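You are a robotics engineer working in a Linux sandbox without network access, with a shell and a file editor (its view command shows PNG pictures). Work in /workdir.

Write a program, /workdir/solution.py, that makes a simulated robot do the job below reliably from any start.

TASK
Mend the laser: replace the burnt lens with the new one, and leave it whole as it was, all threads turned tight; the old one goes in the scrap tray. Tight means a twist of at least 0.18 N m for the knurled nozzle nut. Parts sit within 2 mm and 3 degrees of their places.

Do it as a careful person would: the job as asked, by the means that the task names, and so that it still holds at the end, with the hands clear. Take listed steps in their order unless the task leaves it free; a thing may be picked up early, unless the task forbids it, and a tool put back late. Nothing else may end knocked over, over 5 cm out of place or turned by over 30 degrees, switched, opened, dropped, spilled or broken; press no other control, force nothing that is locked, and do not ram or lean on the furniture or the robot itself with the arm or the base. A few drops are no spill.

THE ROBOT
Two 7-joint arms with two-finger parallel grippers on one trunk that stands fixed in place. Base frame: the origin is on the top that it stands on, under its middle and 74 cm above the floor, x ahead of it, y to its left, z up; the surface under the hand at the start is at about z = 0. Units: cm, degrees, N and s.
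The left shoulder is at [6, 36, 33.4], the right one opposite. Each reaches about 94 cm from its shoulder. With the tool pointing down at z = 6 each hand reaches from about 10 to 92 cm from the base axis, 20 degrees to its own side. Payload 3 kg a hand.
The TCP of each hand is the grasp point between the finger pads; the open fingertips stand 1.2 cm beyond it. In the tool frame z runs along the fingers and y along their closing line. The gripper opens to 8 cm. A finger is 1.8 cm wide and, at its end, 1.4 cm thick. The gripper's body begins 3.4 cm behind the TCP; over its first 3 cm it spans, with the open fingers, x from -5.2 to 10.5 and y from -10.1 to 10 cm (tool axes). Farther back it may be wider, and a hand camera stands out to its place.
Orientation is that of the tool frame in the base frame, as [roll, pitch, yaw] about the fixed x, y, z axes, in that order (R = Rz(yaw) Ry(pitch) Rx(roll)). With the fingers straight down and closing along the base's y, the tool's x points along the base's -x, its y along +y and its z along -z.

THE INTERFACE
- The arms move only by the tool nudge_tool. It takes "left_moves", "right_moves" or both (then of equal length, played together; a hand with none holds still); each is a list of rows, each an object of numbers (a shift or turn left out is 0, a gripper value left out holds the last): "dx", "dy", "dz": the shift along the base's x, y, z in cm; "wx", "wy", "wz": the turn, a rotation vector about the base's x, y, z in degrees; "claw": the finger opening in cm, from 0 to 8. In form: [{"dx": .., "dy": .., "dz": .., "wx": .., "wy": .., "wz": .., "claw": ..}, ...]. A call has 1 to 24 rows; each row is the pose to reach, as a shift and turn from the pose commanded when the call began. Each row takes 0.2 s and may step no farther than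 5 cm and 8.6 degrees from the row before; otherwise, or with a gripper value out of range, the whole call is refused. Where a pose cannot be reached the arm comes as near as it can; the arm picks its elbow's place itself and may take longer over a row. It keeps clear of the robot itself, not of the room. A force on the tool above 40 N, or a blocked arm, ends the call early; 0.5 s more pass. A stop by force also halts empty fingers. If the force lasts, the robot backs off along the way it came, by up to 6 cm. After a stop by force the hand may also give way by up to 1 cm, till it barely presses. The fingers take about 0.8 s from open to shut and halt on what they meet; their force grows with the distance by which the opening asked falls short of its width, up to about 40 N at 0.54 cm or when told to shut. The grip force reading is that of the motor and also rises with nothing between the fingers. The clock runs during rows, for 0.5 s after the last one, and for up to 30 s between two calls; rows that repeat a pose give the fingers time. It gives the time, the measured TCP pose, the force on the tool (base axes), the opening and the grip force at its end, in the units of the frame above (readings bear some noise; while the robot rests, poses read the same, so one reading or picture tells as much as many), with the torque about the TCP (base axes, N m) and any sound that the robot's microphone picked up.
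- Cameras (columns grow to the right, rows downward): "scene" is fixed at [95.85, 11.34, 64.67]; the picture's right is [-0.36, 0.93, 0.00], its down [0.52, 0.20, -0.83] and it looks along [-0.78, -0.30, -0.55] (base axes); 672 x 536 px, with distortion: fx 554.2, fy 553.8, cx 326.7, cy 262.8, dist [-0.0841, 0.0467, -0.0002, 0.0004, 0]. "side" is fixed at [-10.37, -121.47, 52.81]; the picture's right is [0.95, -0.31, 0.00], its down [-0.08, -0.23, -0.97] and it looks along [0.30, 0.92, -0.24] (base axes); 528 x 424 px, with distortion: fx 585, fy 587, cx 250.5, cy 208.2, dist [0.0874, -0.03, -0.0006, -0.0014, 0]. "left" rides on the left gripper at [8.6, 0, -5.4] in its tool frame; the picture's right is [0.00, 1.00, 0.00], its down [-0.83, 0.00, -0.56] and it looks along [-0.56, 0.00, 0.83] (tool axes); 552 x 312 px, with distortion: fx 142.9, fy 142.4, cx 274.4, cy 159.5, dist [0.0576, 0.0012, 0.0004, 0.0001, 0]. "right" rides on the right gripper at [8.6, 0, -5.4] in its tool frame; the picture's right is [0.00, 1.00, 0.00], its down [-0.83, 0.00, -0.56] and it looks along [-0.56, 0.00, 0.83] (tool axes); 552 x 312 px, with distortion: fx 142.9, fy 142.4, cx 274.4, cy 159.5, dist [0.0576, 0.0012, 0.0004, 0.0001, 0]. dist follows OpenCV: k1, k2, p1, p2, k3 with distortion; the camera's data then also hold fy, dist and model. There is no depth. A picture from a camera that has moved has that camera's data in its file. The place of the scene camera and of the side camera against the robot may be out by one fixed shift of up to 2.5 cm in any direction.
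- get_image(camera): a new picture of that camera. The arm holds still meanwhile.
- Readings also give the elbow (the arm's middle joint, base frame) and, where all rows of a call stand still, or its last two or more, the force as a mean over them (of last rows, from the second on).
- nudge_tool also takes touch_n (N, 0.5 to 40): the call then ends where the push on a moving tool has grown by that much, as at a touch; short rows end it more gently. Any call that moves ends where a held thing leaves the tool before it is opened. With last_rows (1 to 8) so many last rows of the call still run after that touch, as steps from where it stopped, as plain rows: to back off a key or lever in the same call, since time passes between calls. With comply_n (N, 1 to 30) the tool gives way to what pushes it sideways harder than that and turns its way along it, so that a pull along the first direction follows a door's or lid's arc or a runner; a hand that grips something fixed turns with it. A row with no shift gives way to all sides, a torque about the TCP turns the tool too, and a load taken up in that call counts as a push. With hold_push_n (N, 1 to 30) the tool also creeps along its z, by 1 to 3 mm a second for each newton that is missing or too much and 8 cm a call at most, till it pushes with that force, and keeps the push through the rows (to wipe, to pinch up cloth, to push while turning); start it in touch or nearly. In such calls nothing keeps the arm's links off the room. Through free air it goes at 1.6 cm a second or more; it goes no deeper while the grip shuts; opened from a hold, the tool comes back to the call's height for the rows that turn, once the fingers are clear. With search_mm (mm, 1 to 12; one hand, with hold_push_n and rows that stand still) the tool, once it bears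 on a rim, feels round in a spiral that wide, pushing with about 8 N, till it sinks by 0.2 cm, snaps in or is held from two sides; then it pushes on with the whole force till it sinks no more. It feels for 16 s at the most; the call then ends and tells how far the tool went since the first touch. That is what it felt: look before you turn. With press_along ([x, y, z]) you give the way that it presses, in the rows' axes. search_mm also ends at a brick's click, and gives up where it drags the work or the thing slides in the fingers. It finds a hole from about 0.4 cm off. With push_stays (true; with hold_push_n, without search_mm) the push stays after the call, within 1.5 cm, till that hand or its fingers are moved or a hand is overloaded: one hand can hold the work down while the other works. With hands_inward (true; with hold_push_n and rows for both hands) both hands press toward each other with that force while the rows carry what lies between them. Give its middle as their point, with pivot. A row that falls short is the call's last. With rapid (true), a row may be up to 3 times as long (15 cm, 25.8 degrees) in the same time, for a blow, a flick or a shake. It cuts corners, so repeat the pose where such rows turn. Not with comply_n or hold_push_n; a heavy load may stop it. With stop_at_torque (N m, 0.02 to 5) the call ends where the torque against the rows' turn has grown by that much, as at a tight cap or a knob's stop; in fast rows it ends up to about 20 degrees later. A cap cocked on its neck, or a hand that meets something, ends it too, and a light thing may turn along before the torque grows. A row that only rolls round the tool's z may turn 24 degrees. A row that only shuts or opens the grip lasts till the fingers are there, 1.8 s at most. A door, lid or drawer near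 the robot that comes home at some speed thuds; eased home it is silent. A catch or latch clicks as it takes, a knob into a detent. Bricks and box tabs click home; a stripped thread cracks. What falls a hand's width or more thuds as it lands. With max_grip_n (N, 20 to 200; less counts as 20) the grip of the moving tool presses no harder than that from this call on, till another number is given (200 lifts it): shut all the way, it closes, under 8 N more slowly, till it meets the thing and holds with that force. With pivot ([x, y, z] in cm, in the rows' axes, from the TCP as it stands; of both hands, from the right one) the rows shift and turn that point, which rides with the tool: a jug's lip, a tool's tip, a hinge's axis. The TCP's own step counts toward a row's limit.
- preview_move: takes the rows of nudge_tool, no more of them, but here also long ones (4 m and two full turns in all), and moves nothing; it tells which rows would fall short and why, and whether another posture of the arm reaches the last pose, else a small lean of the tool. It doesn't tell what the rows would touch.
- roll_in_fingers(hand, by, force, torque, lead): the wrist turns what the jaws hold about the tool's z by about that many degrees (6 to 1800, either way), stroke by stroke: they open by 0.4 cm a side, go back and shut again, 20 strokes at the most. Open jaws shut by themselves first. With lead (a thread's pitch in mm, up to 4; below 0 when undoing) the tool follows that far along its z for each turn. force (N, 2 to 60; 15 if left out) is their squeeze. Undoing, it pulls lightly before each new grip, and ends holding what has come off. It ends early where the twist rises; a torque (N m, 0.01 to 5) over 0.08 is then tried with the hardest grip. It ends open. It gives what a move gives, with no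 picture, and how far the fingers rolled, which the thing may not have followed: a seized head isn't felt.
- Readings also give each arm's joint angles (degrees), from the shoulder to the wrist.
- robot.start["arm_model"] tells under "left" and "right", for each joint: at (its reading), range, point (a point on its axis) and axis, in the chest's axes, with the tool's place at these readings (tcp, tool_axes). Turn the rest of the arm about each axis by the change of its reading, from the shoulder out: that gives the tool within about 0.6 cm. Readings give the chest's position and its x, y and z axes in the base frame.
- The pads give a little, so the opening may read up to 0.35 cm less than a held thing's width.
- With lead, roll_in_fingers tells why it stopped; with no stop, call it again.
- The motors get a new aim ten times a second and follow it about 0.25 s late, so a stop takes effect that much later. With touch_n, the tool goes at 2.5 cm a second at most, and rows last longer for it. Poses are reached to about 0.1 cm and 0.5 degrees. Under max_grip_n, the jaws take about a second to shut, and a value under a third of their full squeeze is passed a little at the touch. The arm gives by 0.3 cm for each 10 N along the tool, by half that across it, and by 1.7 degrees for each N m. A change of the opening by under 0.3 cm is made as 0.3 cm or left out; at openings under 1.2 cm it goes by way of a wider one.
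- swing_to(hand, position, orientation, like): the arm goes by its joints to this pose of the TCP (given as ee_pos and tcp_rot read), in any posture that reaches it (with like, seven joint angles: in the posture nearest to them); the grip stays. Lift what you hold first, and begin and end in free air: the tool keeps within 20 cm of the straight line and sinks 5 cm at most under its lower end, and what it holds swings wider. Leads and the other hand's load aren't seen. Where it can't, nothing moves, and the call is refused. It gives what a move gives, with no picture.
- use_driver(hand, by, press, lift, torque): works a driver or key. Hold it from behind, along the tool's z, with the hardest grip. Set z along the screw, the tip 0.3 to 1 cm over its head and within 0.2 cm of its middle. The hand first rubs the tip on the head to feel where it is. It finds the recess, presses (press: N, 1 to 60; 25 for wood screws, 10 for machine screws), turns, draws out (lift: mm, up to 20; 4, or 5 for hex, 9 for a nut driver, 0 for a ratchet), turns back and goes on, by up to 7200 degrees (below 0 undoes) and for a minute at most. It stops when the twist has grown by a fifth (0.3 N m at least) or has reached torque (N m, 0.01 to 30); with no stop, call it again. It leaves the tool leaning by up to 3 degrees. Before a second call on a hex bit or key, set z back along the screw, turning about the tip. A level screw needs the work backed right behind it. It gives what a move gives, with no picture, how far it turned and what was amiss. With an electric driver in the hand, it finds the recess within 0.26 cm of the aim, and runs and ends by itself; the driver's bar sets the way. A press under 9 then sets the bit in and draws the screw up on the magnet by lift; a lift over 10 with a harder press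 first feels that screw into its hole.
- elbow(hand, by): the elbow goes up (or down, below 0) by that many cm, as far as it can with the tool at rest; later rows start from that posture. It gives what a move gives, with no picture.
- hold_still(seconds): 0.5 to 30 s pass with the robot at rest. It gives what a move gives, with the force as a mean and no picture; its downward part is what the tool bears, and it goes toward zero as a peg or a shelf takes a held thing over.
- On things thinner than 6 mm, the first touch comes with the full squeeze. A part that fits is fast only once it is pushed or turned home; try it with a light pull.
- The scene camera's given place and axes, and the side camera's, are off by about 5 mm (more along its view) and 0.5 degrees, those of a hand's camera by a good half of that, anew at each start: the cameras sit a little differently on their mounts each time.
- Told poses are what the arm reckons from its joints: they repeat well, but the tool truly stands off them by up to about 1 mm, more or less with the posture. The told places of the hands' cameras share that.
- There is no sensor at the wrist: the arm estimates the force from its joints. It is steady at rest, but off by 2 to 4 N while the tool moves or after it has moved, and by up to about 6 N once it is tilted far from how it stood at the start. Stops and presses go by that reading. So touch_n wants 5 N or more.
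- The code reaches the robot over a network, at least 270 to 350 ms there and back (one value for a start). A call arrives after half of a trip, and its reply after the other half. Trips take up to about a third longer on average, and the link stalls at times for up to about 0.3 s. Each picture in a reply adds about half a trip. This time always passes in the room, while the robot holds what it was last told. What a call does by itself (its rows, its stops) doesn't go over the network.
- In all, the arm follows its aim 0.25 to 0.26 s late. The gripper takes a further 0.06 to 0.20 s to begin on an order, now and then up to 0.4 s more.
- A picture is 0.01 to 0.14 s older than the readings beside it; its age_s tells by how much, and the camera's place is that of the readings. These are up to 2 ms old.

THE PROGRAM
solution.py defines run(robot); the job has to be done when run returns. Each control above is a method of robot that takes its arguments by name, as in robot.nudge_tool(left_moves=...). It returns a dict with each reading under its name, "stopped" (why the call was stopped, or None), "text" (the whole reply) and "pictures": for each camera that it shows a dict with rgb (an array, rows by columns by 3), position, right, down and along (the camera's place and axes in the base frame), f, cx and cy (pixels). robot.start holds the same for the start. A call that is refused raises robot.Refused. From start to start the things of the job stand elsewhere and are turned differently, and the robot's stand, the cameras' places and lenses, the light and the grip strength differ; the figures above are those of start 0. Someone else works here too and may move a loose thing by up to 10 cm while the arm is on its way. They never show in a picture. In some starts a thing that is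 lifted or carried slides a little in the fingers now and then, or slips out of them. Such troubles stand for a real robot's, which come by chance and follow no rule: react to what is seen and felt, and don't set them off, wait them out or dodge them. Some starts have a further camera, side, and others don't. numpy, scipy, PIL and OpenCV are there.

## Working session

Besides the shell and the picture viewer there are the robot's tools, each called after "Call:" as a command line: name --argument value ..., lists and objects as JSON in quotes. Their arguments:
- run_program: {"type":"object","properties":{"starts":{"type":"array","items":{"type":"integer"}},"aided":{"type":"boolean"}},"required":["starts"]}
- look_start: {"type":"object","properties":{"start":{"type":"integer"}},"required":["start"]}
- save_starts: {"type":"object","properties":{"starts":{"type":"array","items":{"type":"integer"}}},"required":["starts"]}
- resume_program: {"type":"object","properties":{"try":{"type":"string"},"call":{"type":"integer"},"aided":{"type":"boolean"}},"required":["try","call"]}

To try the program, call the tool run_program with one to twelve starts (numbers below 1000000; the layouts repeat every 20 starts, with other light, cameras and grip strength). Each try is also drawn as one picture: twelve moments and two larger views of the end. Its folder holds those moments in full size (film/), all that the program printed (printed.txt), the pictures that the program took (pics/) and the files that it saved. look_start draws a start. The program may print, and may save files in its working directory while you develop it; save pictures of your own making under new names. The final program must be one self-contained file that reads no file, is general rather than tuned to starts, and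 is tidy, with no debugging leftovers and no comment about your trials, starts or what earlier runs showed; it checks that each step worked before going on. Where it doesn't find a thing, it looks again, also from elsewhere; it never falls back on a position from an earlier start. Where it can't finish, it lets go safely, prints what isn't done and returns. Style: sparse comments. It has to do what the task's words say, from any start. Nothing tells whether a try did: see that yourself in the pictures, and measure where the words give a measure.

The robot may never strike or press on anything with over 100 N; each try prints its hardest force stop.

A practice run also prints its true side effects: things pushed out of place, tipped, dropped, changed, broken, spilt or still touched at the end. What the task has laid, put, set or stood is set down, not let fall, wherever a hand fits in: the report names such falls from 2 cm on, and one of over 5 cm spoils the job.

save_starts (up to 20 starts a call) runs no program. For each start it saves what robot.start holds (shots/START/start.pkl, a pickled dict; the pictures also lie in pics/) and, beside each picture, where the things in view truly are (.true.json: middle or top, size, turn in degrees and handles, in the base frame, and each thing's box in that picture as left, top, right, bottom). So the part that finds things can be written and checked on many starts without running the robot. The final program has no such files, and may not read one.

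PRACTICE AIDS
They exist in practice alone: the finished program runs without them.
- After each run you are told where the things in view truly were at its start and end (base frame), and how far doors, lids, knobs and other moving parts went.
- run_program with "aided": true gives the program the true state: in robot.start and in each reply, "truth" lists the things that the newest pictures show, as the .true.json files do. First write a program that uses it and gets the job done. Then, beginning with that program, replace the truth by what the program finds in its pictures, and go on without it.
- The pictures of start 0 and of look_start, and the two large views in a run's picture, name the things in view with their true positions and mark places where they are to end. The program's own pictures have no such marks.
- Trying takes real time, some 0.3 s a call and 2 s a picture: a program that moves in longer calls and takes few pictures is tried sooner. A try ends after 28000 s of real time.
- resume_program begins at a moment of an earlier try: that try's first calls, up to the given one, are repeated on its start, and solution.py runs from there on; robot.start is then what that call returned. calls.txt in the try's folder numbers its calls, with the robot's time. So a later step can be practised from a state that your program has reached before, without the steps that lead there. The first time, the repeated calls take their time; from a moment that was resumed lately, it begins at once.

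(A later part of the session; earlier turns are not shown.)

```bash
cd /workdir && ls && cat build.sh && wc -l src/* && cat src/a_head.py src/b_shapes.py
```

```text
build.sh
dev.py
e1.py
e2.py
e3.py
e4.py
e5.py
e6.py
e7.py
e8.py
ik.py
lib0.py
mont.py
pics
runs
shots
solution.py
src
start0
t1.py
t2.py
tab.py
v
vis0.py
#!/bin/bash
cd /workdir
if [ "$1" = final ]; then cat src/[a-f]_*.py > solution.py; else cat src/[a-f]_*.py src/z_debug.py $1 > solution.py; fi
python3 -c "import ast;ast.parse(open('solution.py').read())" && python3 -c "import solution" && rm -f log.txt
   66 src/a_head.py
  110 src/b_shapes.py
  201 src/c_vision.py
   57 src/d_room.py
  173 src/e_arm.py
  577 src/f_job.py
   65 src/z_debug.py
 1249 total
"""Replace the burnt lens of the laser head: take it apart, swap the lens, rebuild it, tighten it.

Lengths are in cm, angles in degrees; poses are 4x4 matrices in the base frame.
"""
from collections import namedtuple

import cv2
import numpy as np
from scipy import ndimage
from scipy.spatial.transform import Rotation

inv, norm = np.linalg.inv, np.linalg.norm


# ---------------------------------------------------------------- poses

def pose(xyz=(0, 0, 0), turn=(0, 0, 0)):
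    T = np.eye(4)
    T[:3, :3] = Rotation.from_rotvec(turn, degrees=True).as_matrix()
    T[:3, 3] = xyz
    return T


def upright(xyz, yaw=0.0):
    return pose(xyz, (0, 0, yaw))


def tool_pose(xyz, yaw, lean=0.0):
    """Fingers down. At yaw 0 they close along y, with the camera on the -x side."""
    return upright(xyz, yaw) @ pose(turn=(0, 180 + lean, 0))


def raised(T, dz):
    return pose((0, 0, dz)) @ T


def apply(T, points):
    return np.asarray(points, float) @ T[:3, :3].T + T[:3, 3]


def turn_between(A, B):
    return Rotation.from_matrix(B[:3, :3] @ A[:3, :3].T).as_rotvec(degrees=True)


def yaw_of(T):
    return np.degrees(np.arctan2(-T[0, 1], T[1, 1]))


def tilt_of(T):
    return np.degrees(np.arccos(np.clip(T[2, 2], -1, 1)))


def wrap(angle):
    return (angle + 180) % 360 - 180


def grid(xs, ys, zs):
    axes = np.meshgrid(xs, ys, zs, indexing="ij")
    return np.stack(axes, -1).reshape(-1, 3).astype(float)


def circle(r, z, n=16, y=0.0):
    a = np.arange(n) * 2 * np.pi / n
    return np.c_[r * np.cos(a), y + r * np.sin(a), np.full(n, z)]


# ---------------------------------------------------------------- shapes

class Box:
    def __init__(self, lo, hi, edges=True):
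        self.lo, self.hi, self.edges = np.minimum(lo, hi), np.maximum(lo, hi), edges

    def contains(self, P, grow=0.0):
        return np.all((P > self.lo - grow) & (P < self.hi + grow), axis=-1)

    def outline(self, eye):
        """Points and tangents along the top face's rim."""
        for k in (0, 1) if self.edges else ():
            along = np.arange(self.lo[k] + 0.4, self.hi[k] - 0.3, 0.3)
            for side in (self.lo, self.hi):
                P = np.tile([side[0], side[1], self.hi[2]], (len(along), 1)).astype(float)
                P[:, k] = along
                yield P, np.tile(np.eye(3)[k], (len(along), 1))


class Round:
    """An upright cylinder or cone, with an optional bore."""

    def __init__(self, z0, z1, r0, r1=None, y=0.0, bore=0.0, edges="top bottom sides"):
        self.z0, self.z1, self.r0, self.r1 = z0, z1, r0, r0 if r1 is None else r1
        self.y, self.bore, self.edges = y, bore, edges
        self.lo, self.hi = np.array([-r0, y - r0, z0]), np.array([r0, y + r0, z1])

    def contains(self, P, grow=0.0):
        z = P[..., 2]
        r = np.interp(z, (self.z0, self.z1), (self.r0, self.r1))
        inside = np.hypot(P[..., 0], P[..., 1] - self.y) < r + grow
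        return inside & (z > self.z0 - grow) & (z < self.z1 + grow)

    def outline(self, eye):
        rims = [(self.bore, self.z1)] if self.bore else []
        rims += [(self.r1, self.z1)] if "top" in self.edges else []
        rims += [(self.r0, self.z0)] if "bottom" in self.edges else []
        for r, z in rims:
            P = circle(r, z, int(14 + 24 * r), self.y)
            yield P, np.c_[self.y - P[:, 1], P[:, 0], np.zeros(len(P))] / r
        slope = (self.r1 - self.r0) / (self.z1 - self.z0)
        cos = (self.r0 + slope * (eye[2] - self.z0)) / np.hypot(eye[0], eye[1] - self.y)
        if "sides" in self.edges and abs(cos) < 0.9:
            h = np.arange(0.2, self.z1 - self.z0 - 0.1, 0.2)[:, None]
            for a in np.arctan2(eye[1] - self.y, eye[0]) + np.arccos(cos) * np.array([1, -1]):
                out = np.array([np.cos(a), np.sin(a), 0])
                up = slope * out + (0, 0, 1)
                yield self.r0 * out + (0, self.y, self.z0) + h * up, np.tile(up, (len(h), 1))


class Kind:
    """A kind of thing: its solids, its look as (colour, points), and where it is gripped."""

    def __init__(self, solids, look, width=0.0, grip_z=0.0, turns=None):
        self.solids, self.look, self.width, self.grip_z = solids, look, width, grip_z
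        self.turns = turns
        self.height = max(s.hi[2] for s in solids)


STUD_Y, PITCH = 5.5, 0.1
LENS_Z, RING_Z, PLATE_Z, NUT_Z = 6.0, 7.3, 9.0, 9.8
STUD_TOP, THREAD_DEPTH, TRAY_FLOOR = 11.2, 0.63, 0.4
SIDES = (-STUD_Y, STUD_Y)

NUT = Kind([Round(0, 0.65, 0.75, edges=""), Round(0.65, 1.54, 1.28)],
           [("grey", circle(0.8, 1.6, 8)), ("dim", circle(0.8, 1.6, 8)),
            ("table", circle(2.6, 0.6))], 2.6, 2.05)
RING = Kind([Round(0, 0.6, 2.05, edges=""), Round(0.6, 1.7, 2.6, bore=1.5)],
            [("blue", circle(2.05, 1.7)), ("table", circle(3.9, 0.6))], 5.2, 2.0)
CELL = [Round(0, 1.9, 2.6, bore=2.1, edges="top sides")]
LENS = Kind(CELL, [("steel", circle(2.35, 1.9)), ("glass", circle(1.1, 1.4, 8)),
                   ("table", circle(3.9, 0.6))], 5.2, 1.85)
BURNT = Kind(CELL, [("soot", circle(2.35, 1.9)), ("soot", circle(1.1, 1.4, 8)),
                    ("table", circle(3.9, 0.6))], 5.2, 1.85)
PLATE = Kind([Box((-2.7, -6.9, 0), (2.7, 6.9, 0.8)), Round(0.8, 3.1, 1.57, edges="sides"),
              Round(3.1, 6.03, 1.57, 0.63, edges="top sides")],
             [("copper", circle(0.7, 3.5, 8)),
              ("grey", grid((-2.1, 2.1), (-6.3, -4.5, 4.5, 6.3), 0.8)),
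              ("table", grid((-3.9, 3.9), (-6, -3, 3, 6), 0.4))], 3.2, 2.9, range(0, 180, 5))
TRAY = Kind([Box((5.1 * s, -6.5, 0), (5.5 * s, 6.5, 2.8)) for s in (-1, 1)]
            + [Box((-5.5, 6.1 * s, 0), (5.5, 6.5 * s, 2.8)) for s in (-1, 1)],
            [("red", grid((-4.6, -2, 2, 4.6), (-5.6, -2, 2, 5.6), 2.6)),
             ("table", np.r_[grid((-6.8, 6.8), (-5, 0, 5), 2), grid((-4, 0, 4), (-7.8, 7.8), 2)])],
            turns=range(0, 180, 6))
BODY = Kind([Box((-6, -10, 0), (6, 10, 0.8)), Box((-4, -7, 0), (4, 7, 6), False),
             Box((-3.2, -8.2, 0), (3.2, 8.2, 4), False), Box((4, -1.9, 0), (11.7, 1.9, 5.2), False),
             Round(6, 6.4, 3.25, edges="")]
            + [Round(6, STUD_TOP, 0.5, y=y, edges="") for y in SIDES], [])
HEAD = Kind(BODY.solids + [Round(6, 9, 2.6, edges="")],
            [("copper", circle(0.7, 12.5, 8)),
             ("dim", np.vstack([circle(0.8, 11.4, 8, y) for y in SIDES])),
             ("steel", grid((-2.1, 2.1), (-3.6, -2.6, 2.6, 3.6), 9.8)),
             ("steel", grid((-5.3, 5.3), (-9.3, 9.3), 0.8)),
             ("yellow", grid((10.4, 11), (-0.4, 0.4), 3.6))], turns=range(0, 360, 4))


def hand_solids(opening):
    """The gripper in its tool frame."""
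    solids = [Box((-3.2, -10.2, -12), (3.2, 10.2, -3.4)), Box((-5.3, -2.2, -9), (0, 2.2, -3.4))]
    for s in (-1, 1):
        y = opening / 2
        solids += [Box((-0.95, s * (y - 0.05), -1.0), (0.95, s * (y + 1.45), 1.2)),
                   Box((-1.05, s * (y + 0.3), -2.0), (1.05, s * (y + 2.2), -0.4)),
                   Box((-1.1, s * (y + 0.3), -3.4), (1.1, s * (y + 2.7), -1.6))]
    return solids


CAMERA_MOUNT = [Box((6.8, -1.8, -9), (11, 1.8, -4.5)), Box((3, -1, -12), (9, 1, -7))]
```

```bash
cd /workdir && cat src/c_vision.py src/d_room.py
```

```text
# ---------------------------------------------------------------- seeing

def ramp(v, zero, one):
    return np.clip((v - zero) / (one - zero), 0, 1)


class Camera:
    """What is learnt about one hand camera: its mounting error and the table's colour in it."""

    def __init__(self):
        self.error = np.zeros(6)
        self.table = None


class View:
    def __init__(self, picture, camera, tool, opening):
        self.camera, self.tool, self.opening = camera, tool, opening
        self.told = np.eye(4)
        self.told[:3] = np.array([picture[k] for k in ("right", "down", "along", "position")]).T
        self.focal = np.array([picture["f"], picture.get("fy", picture["f"])])
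        self.centre = np.array([picture["cx"], picture["cy"]])
        self.dist = picture.get("dist", np.zeros(5))
        self.rgb = cv2.GaussianBlur(picture["rgb"].astype(np.float32), (0, 0), 0.7)
        self.size = np.array(self.rgb.shape[1::-1])
        self.open = self._unhidden()
        self.colours = self._colours()

    def frame(self):
        return self.told @ pose(self.camera.error[:3], self.camera.error[3:])

    def project(self, points):
        c = apply(inv(self.frame()), points)
        x, y = np.moveaxis(c[..., :2] / np.maximum(c[..., 2:], 1e-3), -1, 0).clip(-4, 4)
        k1, k2, p1, p2, k3 = self.dist
        r2 = x * x + y * y
        g = 1 + r2 * (k1 + r2 * (k2 + r2 * k3))
        u = x * g + 2 * p1 * x * y + p2 * (r2 + 2 * x * x)
        v = y * g + 2 * p2 * x * y + p1 * (r2 + 2 * y * y)
        return np.where(c[..., 2:] > 0.5, np.stack([u, v], -1) * self.focal + self.centre, -99)

    def sample(self, image, points):
        """The image's values at these points, and which of them are in sight."""
        uv = np.rint(self.project(points)).astype(int)
        u, v = np.moveaxis(np.clip(uv, 0, self.size - 1), -1, 0)
        return image[v, u], self.open[v, u]

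    def _unhidden(self):
        mask = np.zeros(self.rgb.shape[:2], np.uint8)
        mask[3:int(0.87 * self.size[1]), 3:-3] = 1
        for box in hand_solids(self.opening)[2:]:
            corners = self.project(apply(self.tool, grid(*zip(box.lo, box.hi))))
            cv2.fillConvexPoly(mask, cv2.convexHull(np.rint(corners).astype(np.int32)), 0)
        return cv2.erode(mask, np.ones((5, 5), np.uint8)) > 0

    def _colours(self):
        """Soft colour classes, taken relative to the table top."""
        log = np.log(self.rgb + 6)
        f = np.dstack([log[..., 0] - log[..., 1], log[..., 2] - log[..., 1], log[..., 1]])
        if self.camera.table is None:
            values, seen = self.sample(f, grid(np.arange(5, 50), np.arange(-35, 35), 0))
            self.camera.table = np.median(values[seen], axis=0)
        alike = self.open & (norm((f - self.camera.table)[..., :2], axis=-1) < 0.13)
        table = np.median(f[alike], axis=0) if alike.mean() > 0.05 else self.camera.table
        red, blue, light = np.moveaxis(f - table, -1, 0)
        grey = ramp(red, 0.08, 0.2) * ramp(red, 0.8, 0.6) * ramp(abs(blue + 0.02), 0.28, 0.18)
        return {
            "table": ramp(abs(red), 0.19, 0.11) * ramp(abs(blue), 0.13, 0.07)
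            * ramp(light, -1.2, -0.8) * ramp(light, 0.45, 0.3),
            "grey": grey,
            "steel": grey * ramp(light, -0.45, -0.05),
            "dim": ramp(light, 0.1, -0.5),
            "glass": ramp(blue - 0.25 * red, 0.0, 0.07) * ramp(blue, 0.5, 0.35) * ramp(light, -0.5, -0.2),
            "soot": ramp(red, 0.25, 0.4) * ramp(red, 1.1, 0.9) * ramp(blue, 0.05, -0.05)
            * ramp(light, 0.4, 0.1),
            "blue": ramp(blue, 0.25, 0.45),
            "red": ramp(red, 0.9, 1.2) * ramp(blue, -0.3, -0.15),
            "copper": ramp(red, 0.35, 0.5) * ramp(blue, -0.1, -0.22) * ramp(blue, -0.9, -0.7),
            "yellow": ramp(blue, -0.2, -0.5),
        }

    def nearest_edges(self, uv, normal, reach):
        """Offsets along the normals to the most telling edge, and its weight."""
        steps = np.arange(-reach - 1, reach + 1.01, 0.5)
        at = (uv[:, None] + steps[:, None] * normal[:, None]).astype(np.float32)
        profile = cv2.remap(self.rgb, at[..., 0], at[..., 1], cv2.INTER_CUBIC,
                            borderMode=cv2.BORDER_REPLICATE)
        g = norm(profile[:, 2:] - profile[:, :-2], axis=-1)
        peaks = (g[:, 1:-1] >= g[:, :-2]) & (g[:, 1:-1] > g[:, 2:])
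        merit = peaks * np.sqrt(g[:, 1:-1]) * np.exp(-(steps[2:-2] / reach) ** 2)
        k, rows = merit.argmax(1), np.arange(len(uv))
        a, b, c = g[rows, k], g[rows, k + 1], g[rows, k + 2]
        offset = steps[k + 2] + 0.25 * (c - a) / np.maximum(2 * b - a - c, 1e-3)
        return offset.clip(-reach, reach), peaks[rows, k] * ramp(b, 3, 20)


def likeness(views, look, centres, yaw=0.0):
    """How well the pictures match a look placed at each centre, from 0 to 1."""
    scores = []
    for colour, points in look:
        P = centres[:, None] + apply(upright((0, 0, 0), yaw), points)
        total, count = 0.0, 0.0
        for view in views:
            values, seen = view.sample(view.colours[colour], P)
            total, count = total + (values * seen).mean(1), count + seen.mean(1)
        scores.append(total / np.maximum(count, 0.75))
    return np.prod(np.array(scores) + 0.02, axis=0) ** (1 / len(scores))


def search(views, kind, around, radius, avoid=()):
    """The best upright pose of this kind on the table near a point, and its likeness."""
    offsets = np.arange(-radius, radius + 0.01, 0.4)
    centres = grid(around[0] + offsets, around[1] + offsets, 0)
    keep = (centres[:, 0] > -12) & (centres[:, 0] < 75)
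    for point, distance in avoid:
        keep &= norm(centres[:, :2] - point[:2], axis=1) > distance
    centres = centres[keep]
    core = [(colour, points[::2]) for colour, points in kind.look[:1 if kind.turns else None]]
    centres = centres[np.argsort(-likeness(views, core, centres))[:1200]]
    turns = kind.turns or [0]
    scores = np.array([likeness(views, kind.look, centres, yaw) for yaw in turns])
    i, j = np.nonzero(scores >= scores.max() - 0.02)
    best = np.unravel_index(scores.argmax(), scores.shape)
    near = (norm(centres[j] - centres[best[1]], axis=1) < 2) & (abs(i - best[0]) < 4)
    return upright(centres[j[near]].mean(0), np.take(turns, i[near]).mean()), scores.max()


def visible_outline(view, pieces, T, others):
    """Outline points and tangents, in the frame T, of pieces given as (kind, pose in T)."""
    eye = view.frame()[:3, 3]
    points, tangents = [], []
    for kind, place in pieces:
        for solid in kind.solids:
            for P, D in solid.outline(apply(inv(T @ place), eye)):
                points.append(apply(place, P))
                tangents.append(D @ place[:3, :3].T)
    points, tangents = np.vstack(points), np.vstack(tangents)
    P = apply(T, points)
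    seen = view.sample(view.open, P)[1]
    rays = (eye - P) / norm(eye - P, axis=1, keepdims=True)
    steps = np.r_[0.15:2:0.15, 2:18:0.4]
    for kind, place in [(k, T @ p) for k, p in pieces] + list(others):
        marched = apply(inv(place), P[:, None] + steps[:, None] * rays[:, None])
        for solid in kind.solids:
            seen &= ~solid.contains(marched, -0.02).any(1)
    return points[seen], tangents[seen]


Fit = namedtuple("Fit", "pose support")
ON_TABLE = (1, 1, 1e-3, 1e-3, 1e-3, 10)


def fit(views, pieces, start, slack=ON_TABLE, others=(), calibrate=False, reaches=(5, 3, 2, 1.5, 1.5)):
    """Move a model until its outline lies on the pictures' edges.

    slack gives the expected error of start along and about its own axes. With calibrate the
    camera's mounting error is solved for as well.
    """
    camera = views[0].camera
    spread = np.r_[slack, (0.3, 0.3, 0.3, 0.4, 0.4, 0.4) if calibrate else ()]
    x = np.r_[np.zeros(6), camera.error if calibrate else ()]

    def placed(x):
        if calibrate:
            camera.error = x[6:]
        return start @ pose(x[:3], x[3:6])

    for reach in reaches:
        T, matches = placed(x), []
        for view in views:
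            P, D = visible_outline(view, pieces, T, others)
            if len(P):
                uv = view.project(apply(T, P))
                normal = (view.project(apply(T, P + 0.02 * D)) - uv)[:, ::-1] * (1, -1)
                normal /= norm(normal, axis=1, keepdims=True) + 1e-9
                offset, weight = view.nearest_edges(uv, normal, reach)
                matches.append((view, P, normal, uv + offset[:, None] * normal, weight))
        if sum(len(m[1]) for m in matches) < 12:
            return Fit(start, 0.0)
        weight = np.concatenate([m[4] for m in matches])

        def misses(x):
            T = placed(x)
            return np.concatenate([((view.project(apply(T, P)) - edge) * normal).sum(1)
                                   for view, P, normal, edge, _ in matches])

        r = misses(x)
        J = np.array([misses(x + 1e-3 * e) - r for e in np.eye(len(x))]).T / 1e-3
        step = np.zeros(len(x))
        for _ in range(8):
            w = weight / (1 + ((r + J @ step) / (0.3 * reach)) ** 2)
            H = J.T @ (J * w[:, None]) + np.diag(spread ** -2.0)
            step = -np.linalg.solve(H, J.T @ (w * r) + x / spread ** 2)
        x = x + step
    return Fit(placed(x), np.mean((abs(misses(x)) < 0.8) & (weight > 0.1)))


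PLATE_PLACE = pose((0, 0, PLATE_Z))
NUT_PLACES = [pose((0, y, NUT_Z)) for y in SIDES]
WHOLE_HEAD = [(HEAD, np.eye(4)), (PLATE, PLATE_PLACE)] + [(NUT, p) for p in NUT_PLACES]


# ---------------------------------------------------------------- free space

def surface_points(solids, spacing=1.2):
    points = []
    for s in solids:
        P = grid(*(np.linspace(a, b, int((b - a) / spacing) + 2) for a, b in zip(s.lo, s.hi)))
        points.append(P[s.contains(P, 0.3) & ~s.contains(P, -0.1)])
    return np.vstack(points)


class Room:
    """Where the table is bare, and how far any point is from the things on it."""

    CELL = 0.5
    CORNER, SHAPE = np.array([-15.0, -65.0, 0.25]), (180, 260, 60)

    def __init__(self):
        self.bare = np.zeros(self.SHAPE[:2], bool)
        self.axes = [c + self.CELL * np.arange(n) for c, n in zip(self.CORNER, self.SHAPE)]
        self.distance = None

    def note(self, view):
        floor = grid(self.axes[0], self.axes[1], 0)
        table, seen = view.sample(view.colours["table"], floor)
        eye = view.frame()[:3, 3]
        steep = norm(floor[:, :2] - eye[:2], axis=1) < 2.2 * eye[2]
        self.bare |= ((table > 0.5) & seen & steep).reshape(self.bare.shape)

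    def build(self, things, explained):
        """things are obstacles; whatever else hides the table, explained aside, is taken as a mound."""
        known = np.zeros(self.SHAPE, bool)
        covered = np.zeros(self.SHAPE[:2], bool)
        for (kind, T), solid in [(t, True) for t in things] + [(t, False) for t in explained]:
            near = [np.nonzero(abs(a - c) < 15)[0] for a, c in zip(self.axes, T[:3, 3] + (0, 0, 2))]
            P = apply(inv(T), grid(*(a[i] for a, i in zip(self.axes, near))))
            inside = np.any([s.contains(P, 0.2) for s in kind.solids], axis=0)
            inside = inside.reshape([len(i) for i in near])
            covered[np.ix_(*near[:2])] |= inside.any(2)
            known[np.ix_(*near)] |= inside & solid
        covered = ndimage.binary_fill_holes(covered)
        level = self.bare | (ndimage.distance_transform_edt(~covered) * self.CELL < 1.6)
        labels = ndimage.label(ndimage.binary_opening(level, iterations=2))[0]
        sizes = np.bincount(labels.ravel())
        unknown = ndimage.binary_opening(labels != sizes[1:].argmax() + 1, iterations=1)
        depth = ndimage.distance_transform_edt(unknown) * self.CELL
        mound = np.minimum(2.5 + 1.8 * depth, 27) * unknown
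        blocked = known | (self.axes[2] < mound[..., None])
        self.distance = (ndimage.distance_transform_edt(~blocked) * self.CELL).astype(np.float32)

    def clearance(self, points):
        """The least distance over the last axis of points."""
        index = np.rint((points - self.CORNER) / self.CELL).astype(int)
        i, j, k = np.moveaxis(np.clip(index, 0, np.array(self.SHAPE) - 1), -1, 0)
        above = np.maximum(points[..., 2] - self.axes[2][-1], 0)
        return (self.distance[i, j, k] + above).min(-1)
```

```bash
cd /workdir && cat src/e_arm.py src/z_debug.py
```

```text
# ---------------------------------------------------------------- arms

class Mishap(Exception):
    """A step went wrong in a way that another attempt may mend."""


class GiveUp(Exception):
    pass


class Arm:
    REST = {"left": (56, 28, 54), "right": (36, -56, 48)}
    STROKE_ROWS, STROKE_STEP = 12, 24.0

    def __init__(self, robot, side, readings):
        self.robot, self.side, self.readings = robot, side, readings
        model = robot.start["arm_model"][side]
        self.base = np.array(model["point"][0][:2]) + robot.start["chest position"][:2]
        self.wrist_range = model["range"][6]
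        self.wrist_sign = -np.sign(np.dot(model["axis"][6], model["tool_axes"][2]))
        self.camera = Camera()
        self.part = self.held = self.stopped = None

    def reading(self, name):
        return self.readings[f"{self.side}_{name}"]

    @property
    def tool(self):
        turn = Rotation.from_euler("xyz", self.reading("tcp_rot"), degrees=True)
        return pose(self.reading("ee_pos"), turn.as_rotvec(degrees=True))

    @property
    def opening(self):
        return self.reading("grip_width")

    def call(self, name, **arguments):
        reply = getattr(self.robot, name)(**arguments)
        self.readings.update(reply)
        self.stopped = reply["stopped"]
        if self.part and abs(self.opening - self.part.kind.width) > 0.5:
            raise Mishap(f"the {self.part.name} slipped")

    def nudge(self, rows, **options):
        self.call("nudge_tool", **{f"{self.side}_moves": rows}, **options)

    def look(self):
        picture = self.robot.get_image(camera=self.side)["pictures"][self.side]
        return View(picture, self.camera, self.tool, self.opening)

    def close(self):
        self.nudge([{"claw": 0}], max_grip_n=200)

    def open(self, width):
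        self.part = self.held = None
        self.nudge([{"claw": width}])

    def radius(self, points):
        return norm(np.asarray(points)[..., :2] - self.base, axis=-1)

    def bearing(self, point):
        return np.degrees(np.arctan2(point[1] - self.base[1], point[0] - self.base[0]))

    def wrist_turn(self, goal):
        """The turn about the vertical that leads to goal, and the wrist's room to spare there."""
        turn = wrap(yaw_of(goal) - yaw_of(self.tool)) + np.array([0, -360, 360])
        swing = wrap(self.bearing(goal[:3, 3]) - self.bearing(self.tool[:3, 3]))
        angle = self.reading("joint angles")[6] + self.wrist_sign * (turn - swing)
        spare = np.minimum(angle - self.wrist_range[0], self.wrist_range[1] - angle)
        return turn[spare.argmax()], spare.max()

    def line(self, goal, step, start=None, turn_step=8.0):
        start = self.tool if start is None else start
        yaw = wrap(yaw_of(goal) - yaw_of(start))
        if abs(yaw) > 10:
            yaw = self.wrist_turn(goal)[0] - self.wrist_turn(start)[0]
        rest = turn_between(start, upright((0, 0, 0), -yaw) @ goal)
        shift = goal[:3, 3] - start[:3, 3]
        n = int(max(norm(shift) / step, (abs(yaw) + norm(rest)) / turn_step)) + 1
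        poses = []
        for f in np.arange(1, n + 1) / n:
            T = upright((0, 0, 0), f * yaw) @ pose(turn=f * rest) @ start
            T[:3, 3] = start[:3, 3] + f * shift
            poses.append(T)
        return poses

    @staticmethod
    def rows(start, poses):
        rows, last = [], np.zeros(3)
        for T in poses:
            turn = turn_between(start, T)
            other_way = turn * (1 - 360 / max(norm(turn), 1e-6))
            last = min(turn, other_way, key=lambda t: norm(t - last))
            values = np.r_[T[:3, 3] - start[:3, 3], last].tolist()
            rows.append(dict(zip(("dx", "dy", "dz", "wx", "wy", "wz"), values)))
        return rows

    def can_follow(self, waypoints):
        poses = [self.tool]
        for T in waypoints:
            poses += self.line(T, 15, poses[-1], 60)
        reply = self.robot.preview_move(**{f"{self.side}_moves": self.rows(poses[0], poses[1:25])})
        return "fall short" not in reply["text"]

    def slide(self, goal, step=4.0, **options):
        """Go straight toward goal, as far as nothing stops the hand."""
        poses = [self.tool] + self.line(goal, step)
        for i in range(0, len(poses) - 1, 20):
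            self.nudge(self.rows(poses[i], poses[i + 1:i + 21]), **options)
            if self.stopped:
                return

    def miss(self, goal):
        return norm(goal[:3, 3] - self.tool[:3, 3]) + 0.1 * norm(turn_between(self.tool, goal))

    def move(self, goal, step=4.0, **options):
        for _ in range(2):
            self.slide(goal, step, **options)
            if self.miss(goal) < 0.5:
                return
        raise Mishap(f"the {self.side} hand was held up on its way")

    def settle(self, goal, within=0.04):
        for _ in range(4):
            self.slide(goal, 0.5)
            error = self.tool[:3, 3] - goal[:3, 3]
            if norm(error[:2]) < within and norm(turn_between(self.tool, goal)) < 0.5:
                return

    def lower(self, goal, force=6.0, beyond=0.25):
        """Go down gently until something carries the load; gives the height left above goal."""
        for push in (force, force + 3):
            self.slide(raised(goal, -beyond), 0.15, touch_n=push)
            gap = self.tool[2, 3] - goal[2, 3]
            if gap < 0.12:
                break
        return gap

    def feel_in(self, goal, within_mm):
        self.nudge([{"dz": 0}] * 3, hold_push_n=8, search_mm=within_mm, press_along=[0, 0, -1])
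        return self.tool[2, 3] - goal[2, 3]

    def stroke_rows(self, way, lead=0.0):
        angles = way * self.STROKE_STEP * np.arange(1, self.STROKE_ROWS + 1)
        return [{"wz": a, "dz": lead * a / 360} for a in angles.tolist()]

    def wind_up(self, way):
        """Roll the wrist to where a whole stroke (way 1: anticlockwise from above) can begin."""
        half = self.STROKE_ROWS * self.STROKE_STEP / 2
        centred = self.wrist_sign * (np.mean(self.wrist_range) - self.reading("joint angles")[6])
        self.roll(centred - way * half)

    def roll(self, angle):
        n = int(abs(angle) / self.STROKE_STEP) + 1
        self.nudge([{"wz": float(angle * (i + 1) / n)} for i in range(n)])

    def stroke(self, way, **options):
        """Turn a gripped nut along its thread; gives the angle turned."""
        before = yaw_of(self.tool)
        self.nudge(self.stroke_rows(way, PITCH), **options)
        return (way * (yaw_of(self.tool) - before) + 30) % 360 - 30

    def regrip(self, way, angle):
        """Let go of the nut, roll back by angle and take it again."""
        n = int(abs(angle) / self.STROKE_STEP + 0.999) or 1
        back = [{"wz": float(-way * angle * (i + 1) / n)} for i in range(n)]
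        self.nudge([{"claw": NUT.width + 0.65}] + back + [{**back[-1], "claw": 0}])

    def pulls_free(self, distance):
        start = self.tool
        self.slide(raised(start, distance), 0.15, touch_n=7)
        return self.tool[2, 3] - start[2, 3] > 0.75 * distance




# ======== development wrapper
import pickle, time, traceback, sys
np.set_printoptions(precision=2, suppress=True, linewidth=200)
LOG = open('log.txt', 'w'); STATE = {'n': 0, 'truth': None, 'clock': 0, 'k': 0}
def log(*a):
    print(f"[{STATE['clock']:.0f}|{STATE['k']}]", *a, file=LOG, flush=True)
def where():
    f = sys._getframe(2); out = []
    while f and len(out) < 3:
        if f.f_code.co_name not in ('nudge', 'slide', 'call', '_call', 'g', '<lambda>'): out.append(f.f_code.co_name)
        f = f.f_back
    return '<'.join(out)
_c0 = Arm.call
def _call(self, name, **kw):
    w = where()
    try: _c0(self, name, **kw)
    finally:
        STATE['k'] += 1
        r = self.readings; STATE['clock'] = r['clock']; T = self.tool
        extra = [l for l in r['text'].split('\n') if not l.startswith(('left_', 'right_', 'left j', 'right j', 'chest', 'clock', 'stopped'))]
        log('  ', self.side[0], w, T[:3, 3], 'yaw %.1f tilt %.1f' % (wrap(yaw_of(T)), 180 - tilt_of(T)), 'F', self.reading('contact_force'), 'Tz', self.reading('wrist_torque')[2], 'w', self.opening, 'g', self.reading('gripper_force'), 'q7', self.reading('joint angles')[6], (self.stopped or '')[:110], extra or '')
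Arm.call = _call
_cf = Arm.can_follow
def can_follow(self, w):
    ok = _cf(self, w); STATE['k'] += 1
    log('   preview', self.side[0], w[-1][:3, 3], 'yaw %.0f tilt %.0f' % (wrap(yaw_of(w[-1])), 180 - tilt_of(w[-1])), ok); return ok
Arm.can_follow = can_follow
def look(self):
    reply = self.robot.get_image(camera=self.side); STATE['k'] += 1
    p = reply['pictures'][self.side]; STATE['n'] += 1; STATE['truth'] = reply.get('truth')
    pickle.dump(dict(picture=p, tool=self.tool, opening=self.opening, error=self.camera.error, table=self.camera.table, held=self.held, truth=reply.get('truth'), part=self.part and self.part.name, where=where(), head=STATE['job'].head), open(f"v{STATE['n']:03d}.pkl", 'wb'))
    log('look', STATE['n'], where())
    return View(p, self.camera, self.tool, self.opening)
Arm.look = look
def tru(name):
    key = {'nozzle nut': 'knurled nozzle nut', 'new lens': 'lens'}.get(name, name)
    return [(t['centre'], t['yaw'], t['tilt']) for t in (STATE['truth'] or []) if t['name'] == key and 'centre' in t] or ''
_fit = fit
def fit(views, pieces, start, *a, **k):
    f = _fit(views, pieces, start, *a, **k); d = inv(start) @ f.pose
    log('   fit', where(), 'at', (f.pose @ pieces[0][1])[:3, 3], 'd', d[:3, 3], turn_between(np.eye(4), d), 'support %.2f' % f.support, *(['cam', views[0].camera.error] if k.get('calibrate') else []))
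    return f
_search = search
def search(*a, **k):
    T, s = _search(*a, **k); log('   search', T[:3, 3], 'yaw %.0f score %.2f' % (yaw_of(T), s)); return T, s
def spy(name):
    f = getattr(Job, name)
    def g(self, *a, **k):
        part = next((x for x in a if isinstance(x, Part)), None); nm = part.name if part else ''
        if name in ('transfer', 'recover', 'hunt'): log('==', name, nm)
        r = f(self, *a, **k)
        if name in ('measure_grip', 'sight', 'is_seated'):
            log('->', name, nm, r, *(['held', self.arm.held[:3, 3], 'tilt %.1f' % (180 - tilt_of(self.arm.held))] if name == 'measure_grip' else []), tru(nm))
        return r
    setattr(Job, name, g)
for n_ in ('transfer', 'recover', 'hunt', 'measure_grip', 'sight', 'is_seated'): spy(n_)
_init = Job.__init__
def init(self, robot): _init(self, robot); STATE['job'] = self
Job.__init__ = init
_print = print
def print(*a, **k):
    if 'file' not in k: log('!!', *a)
    _print(*a, **k)
```

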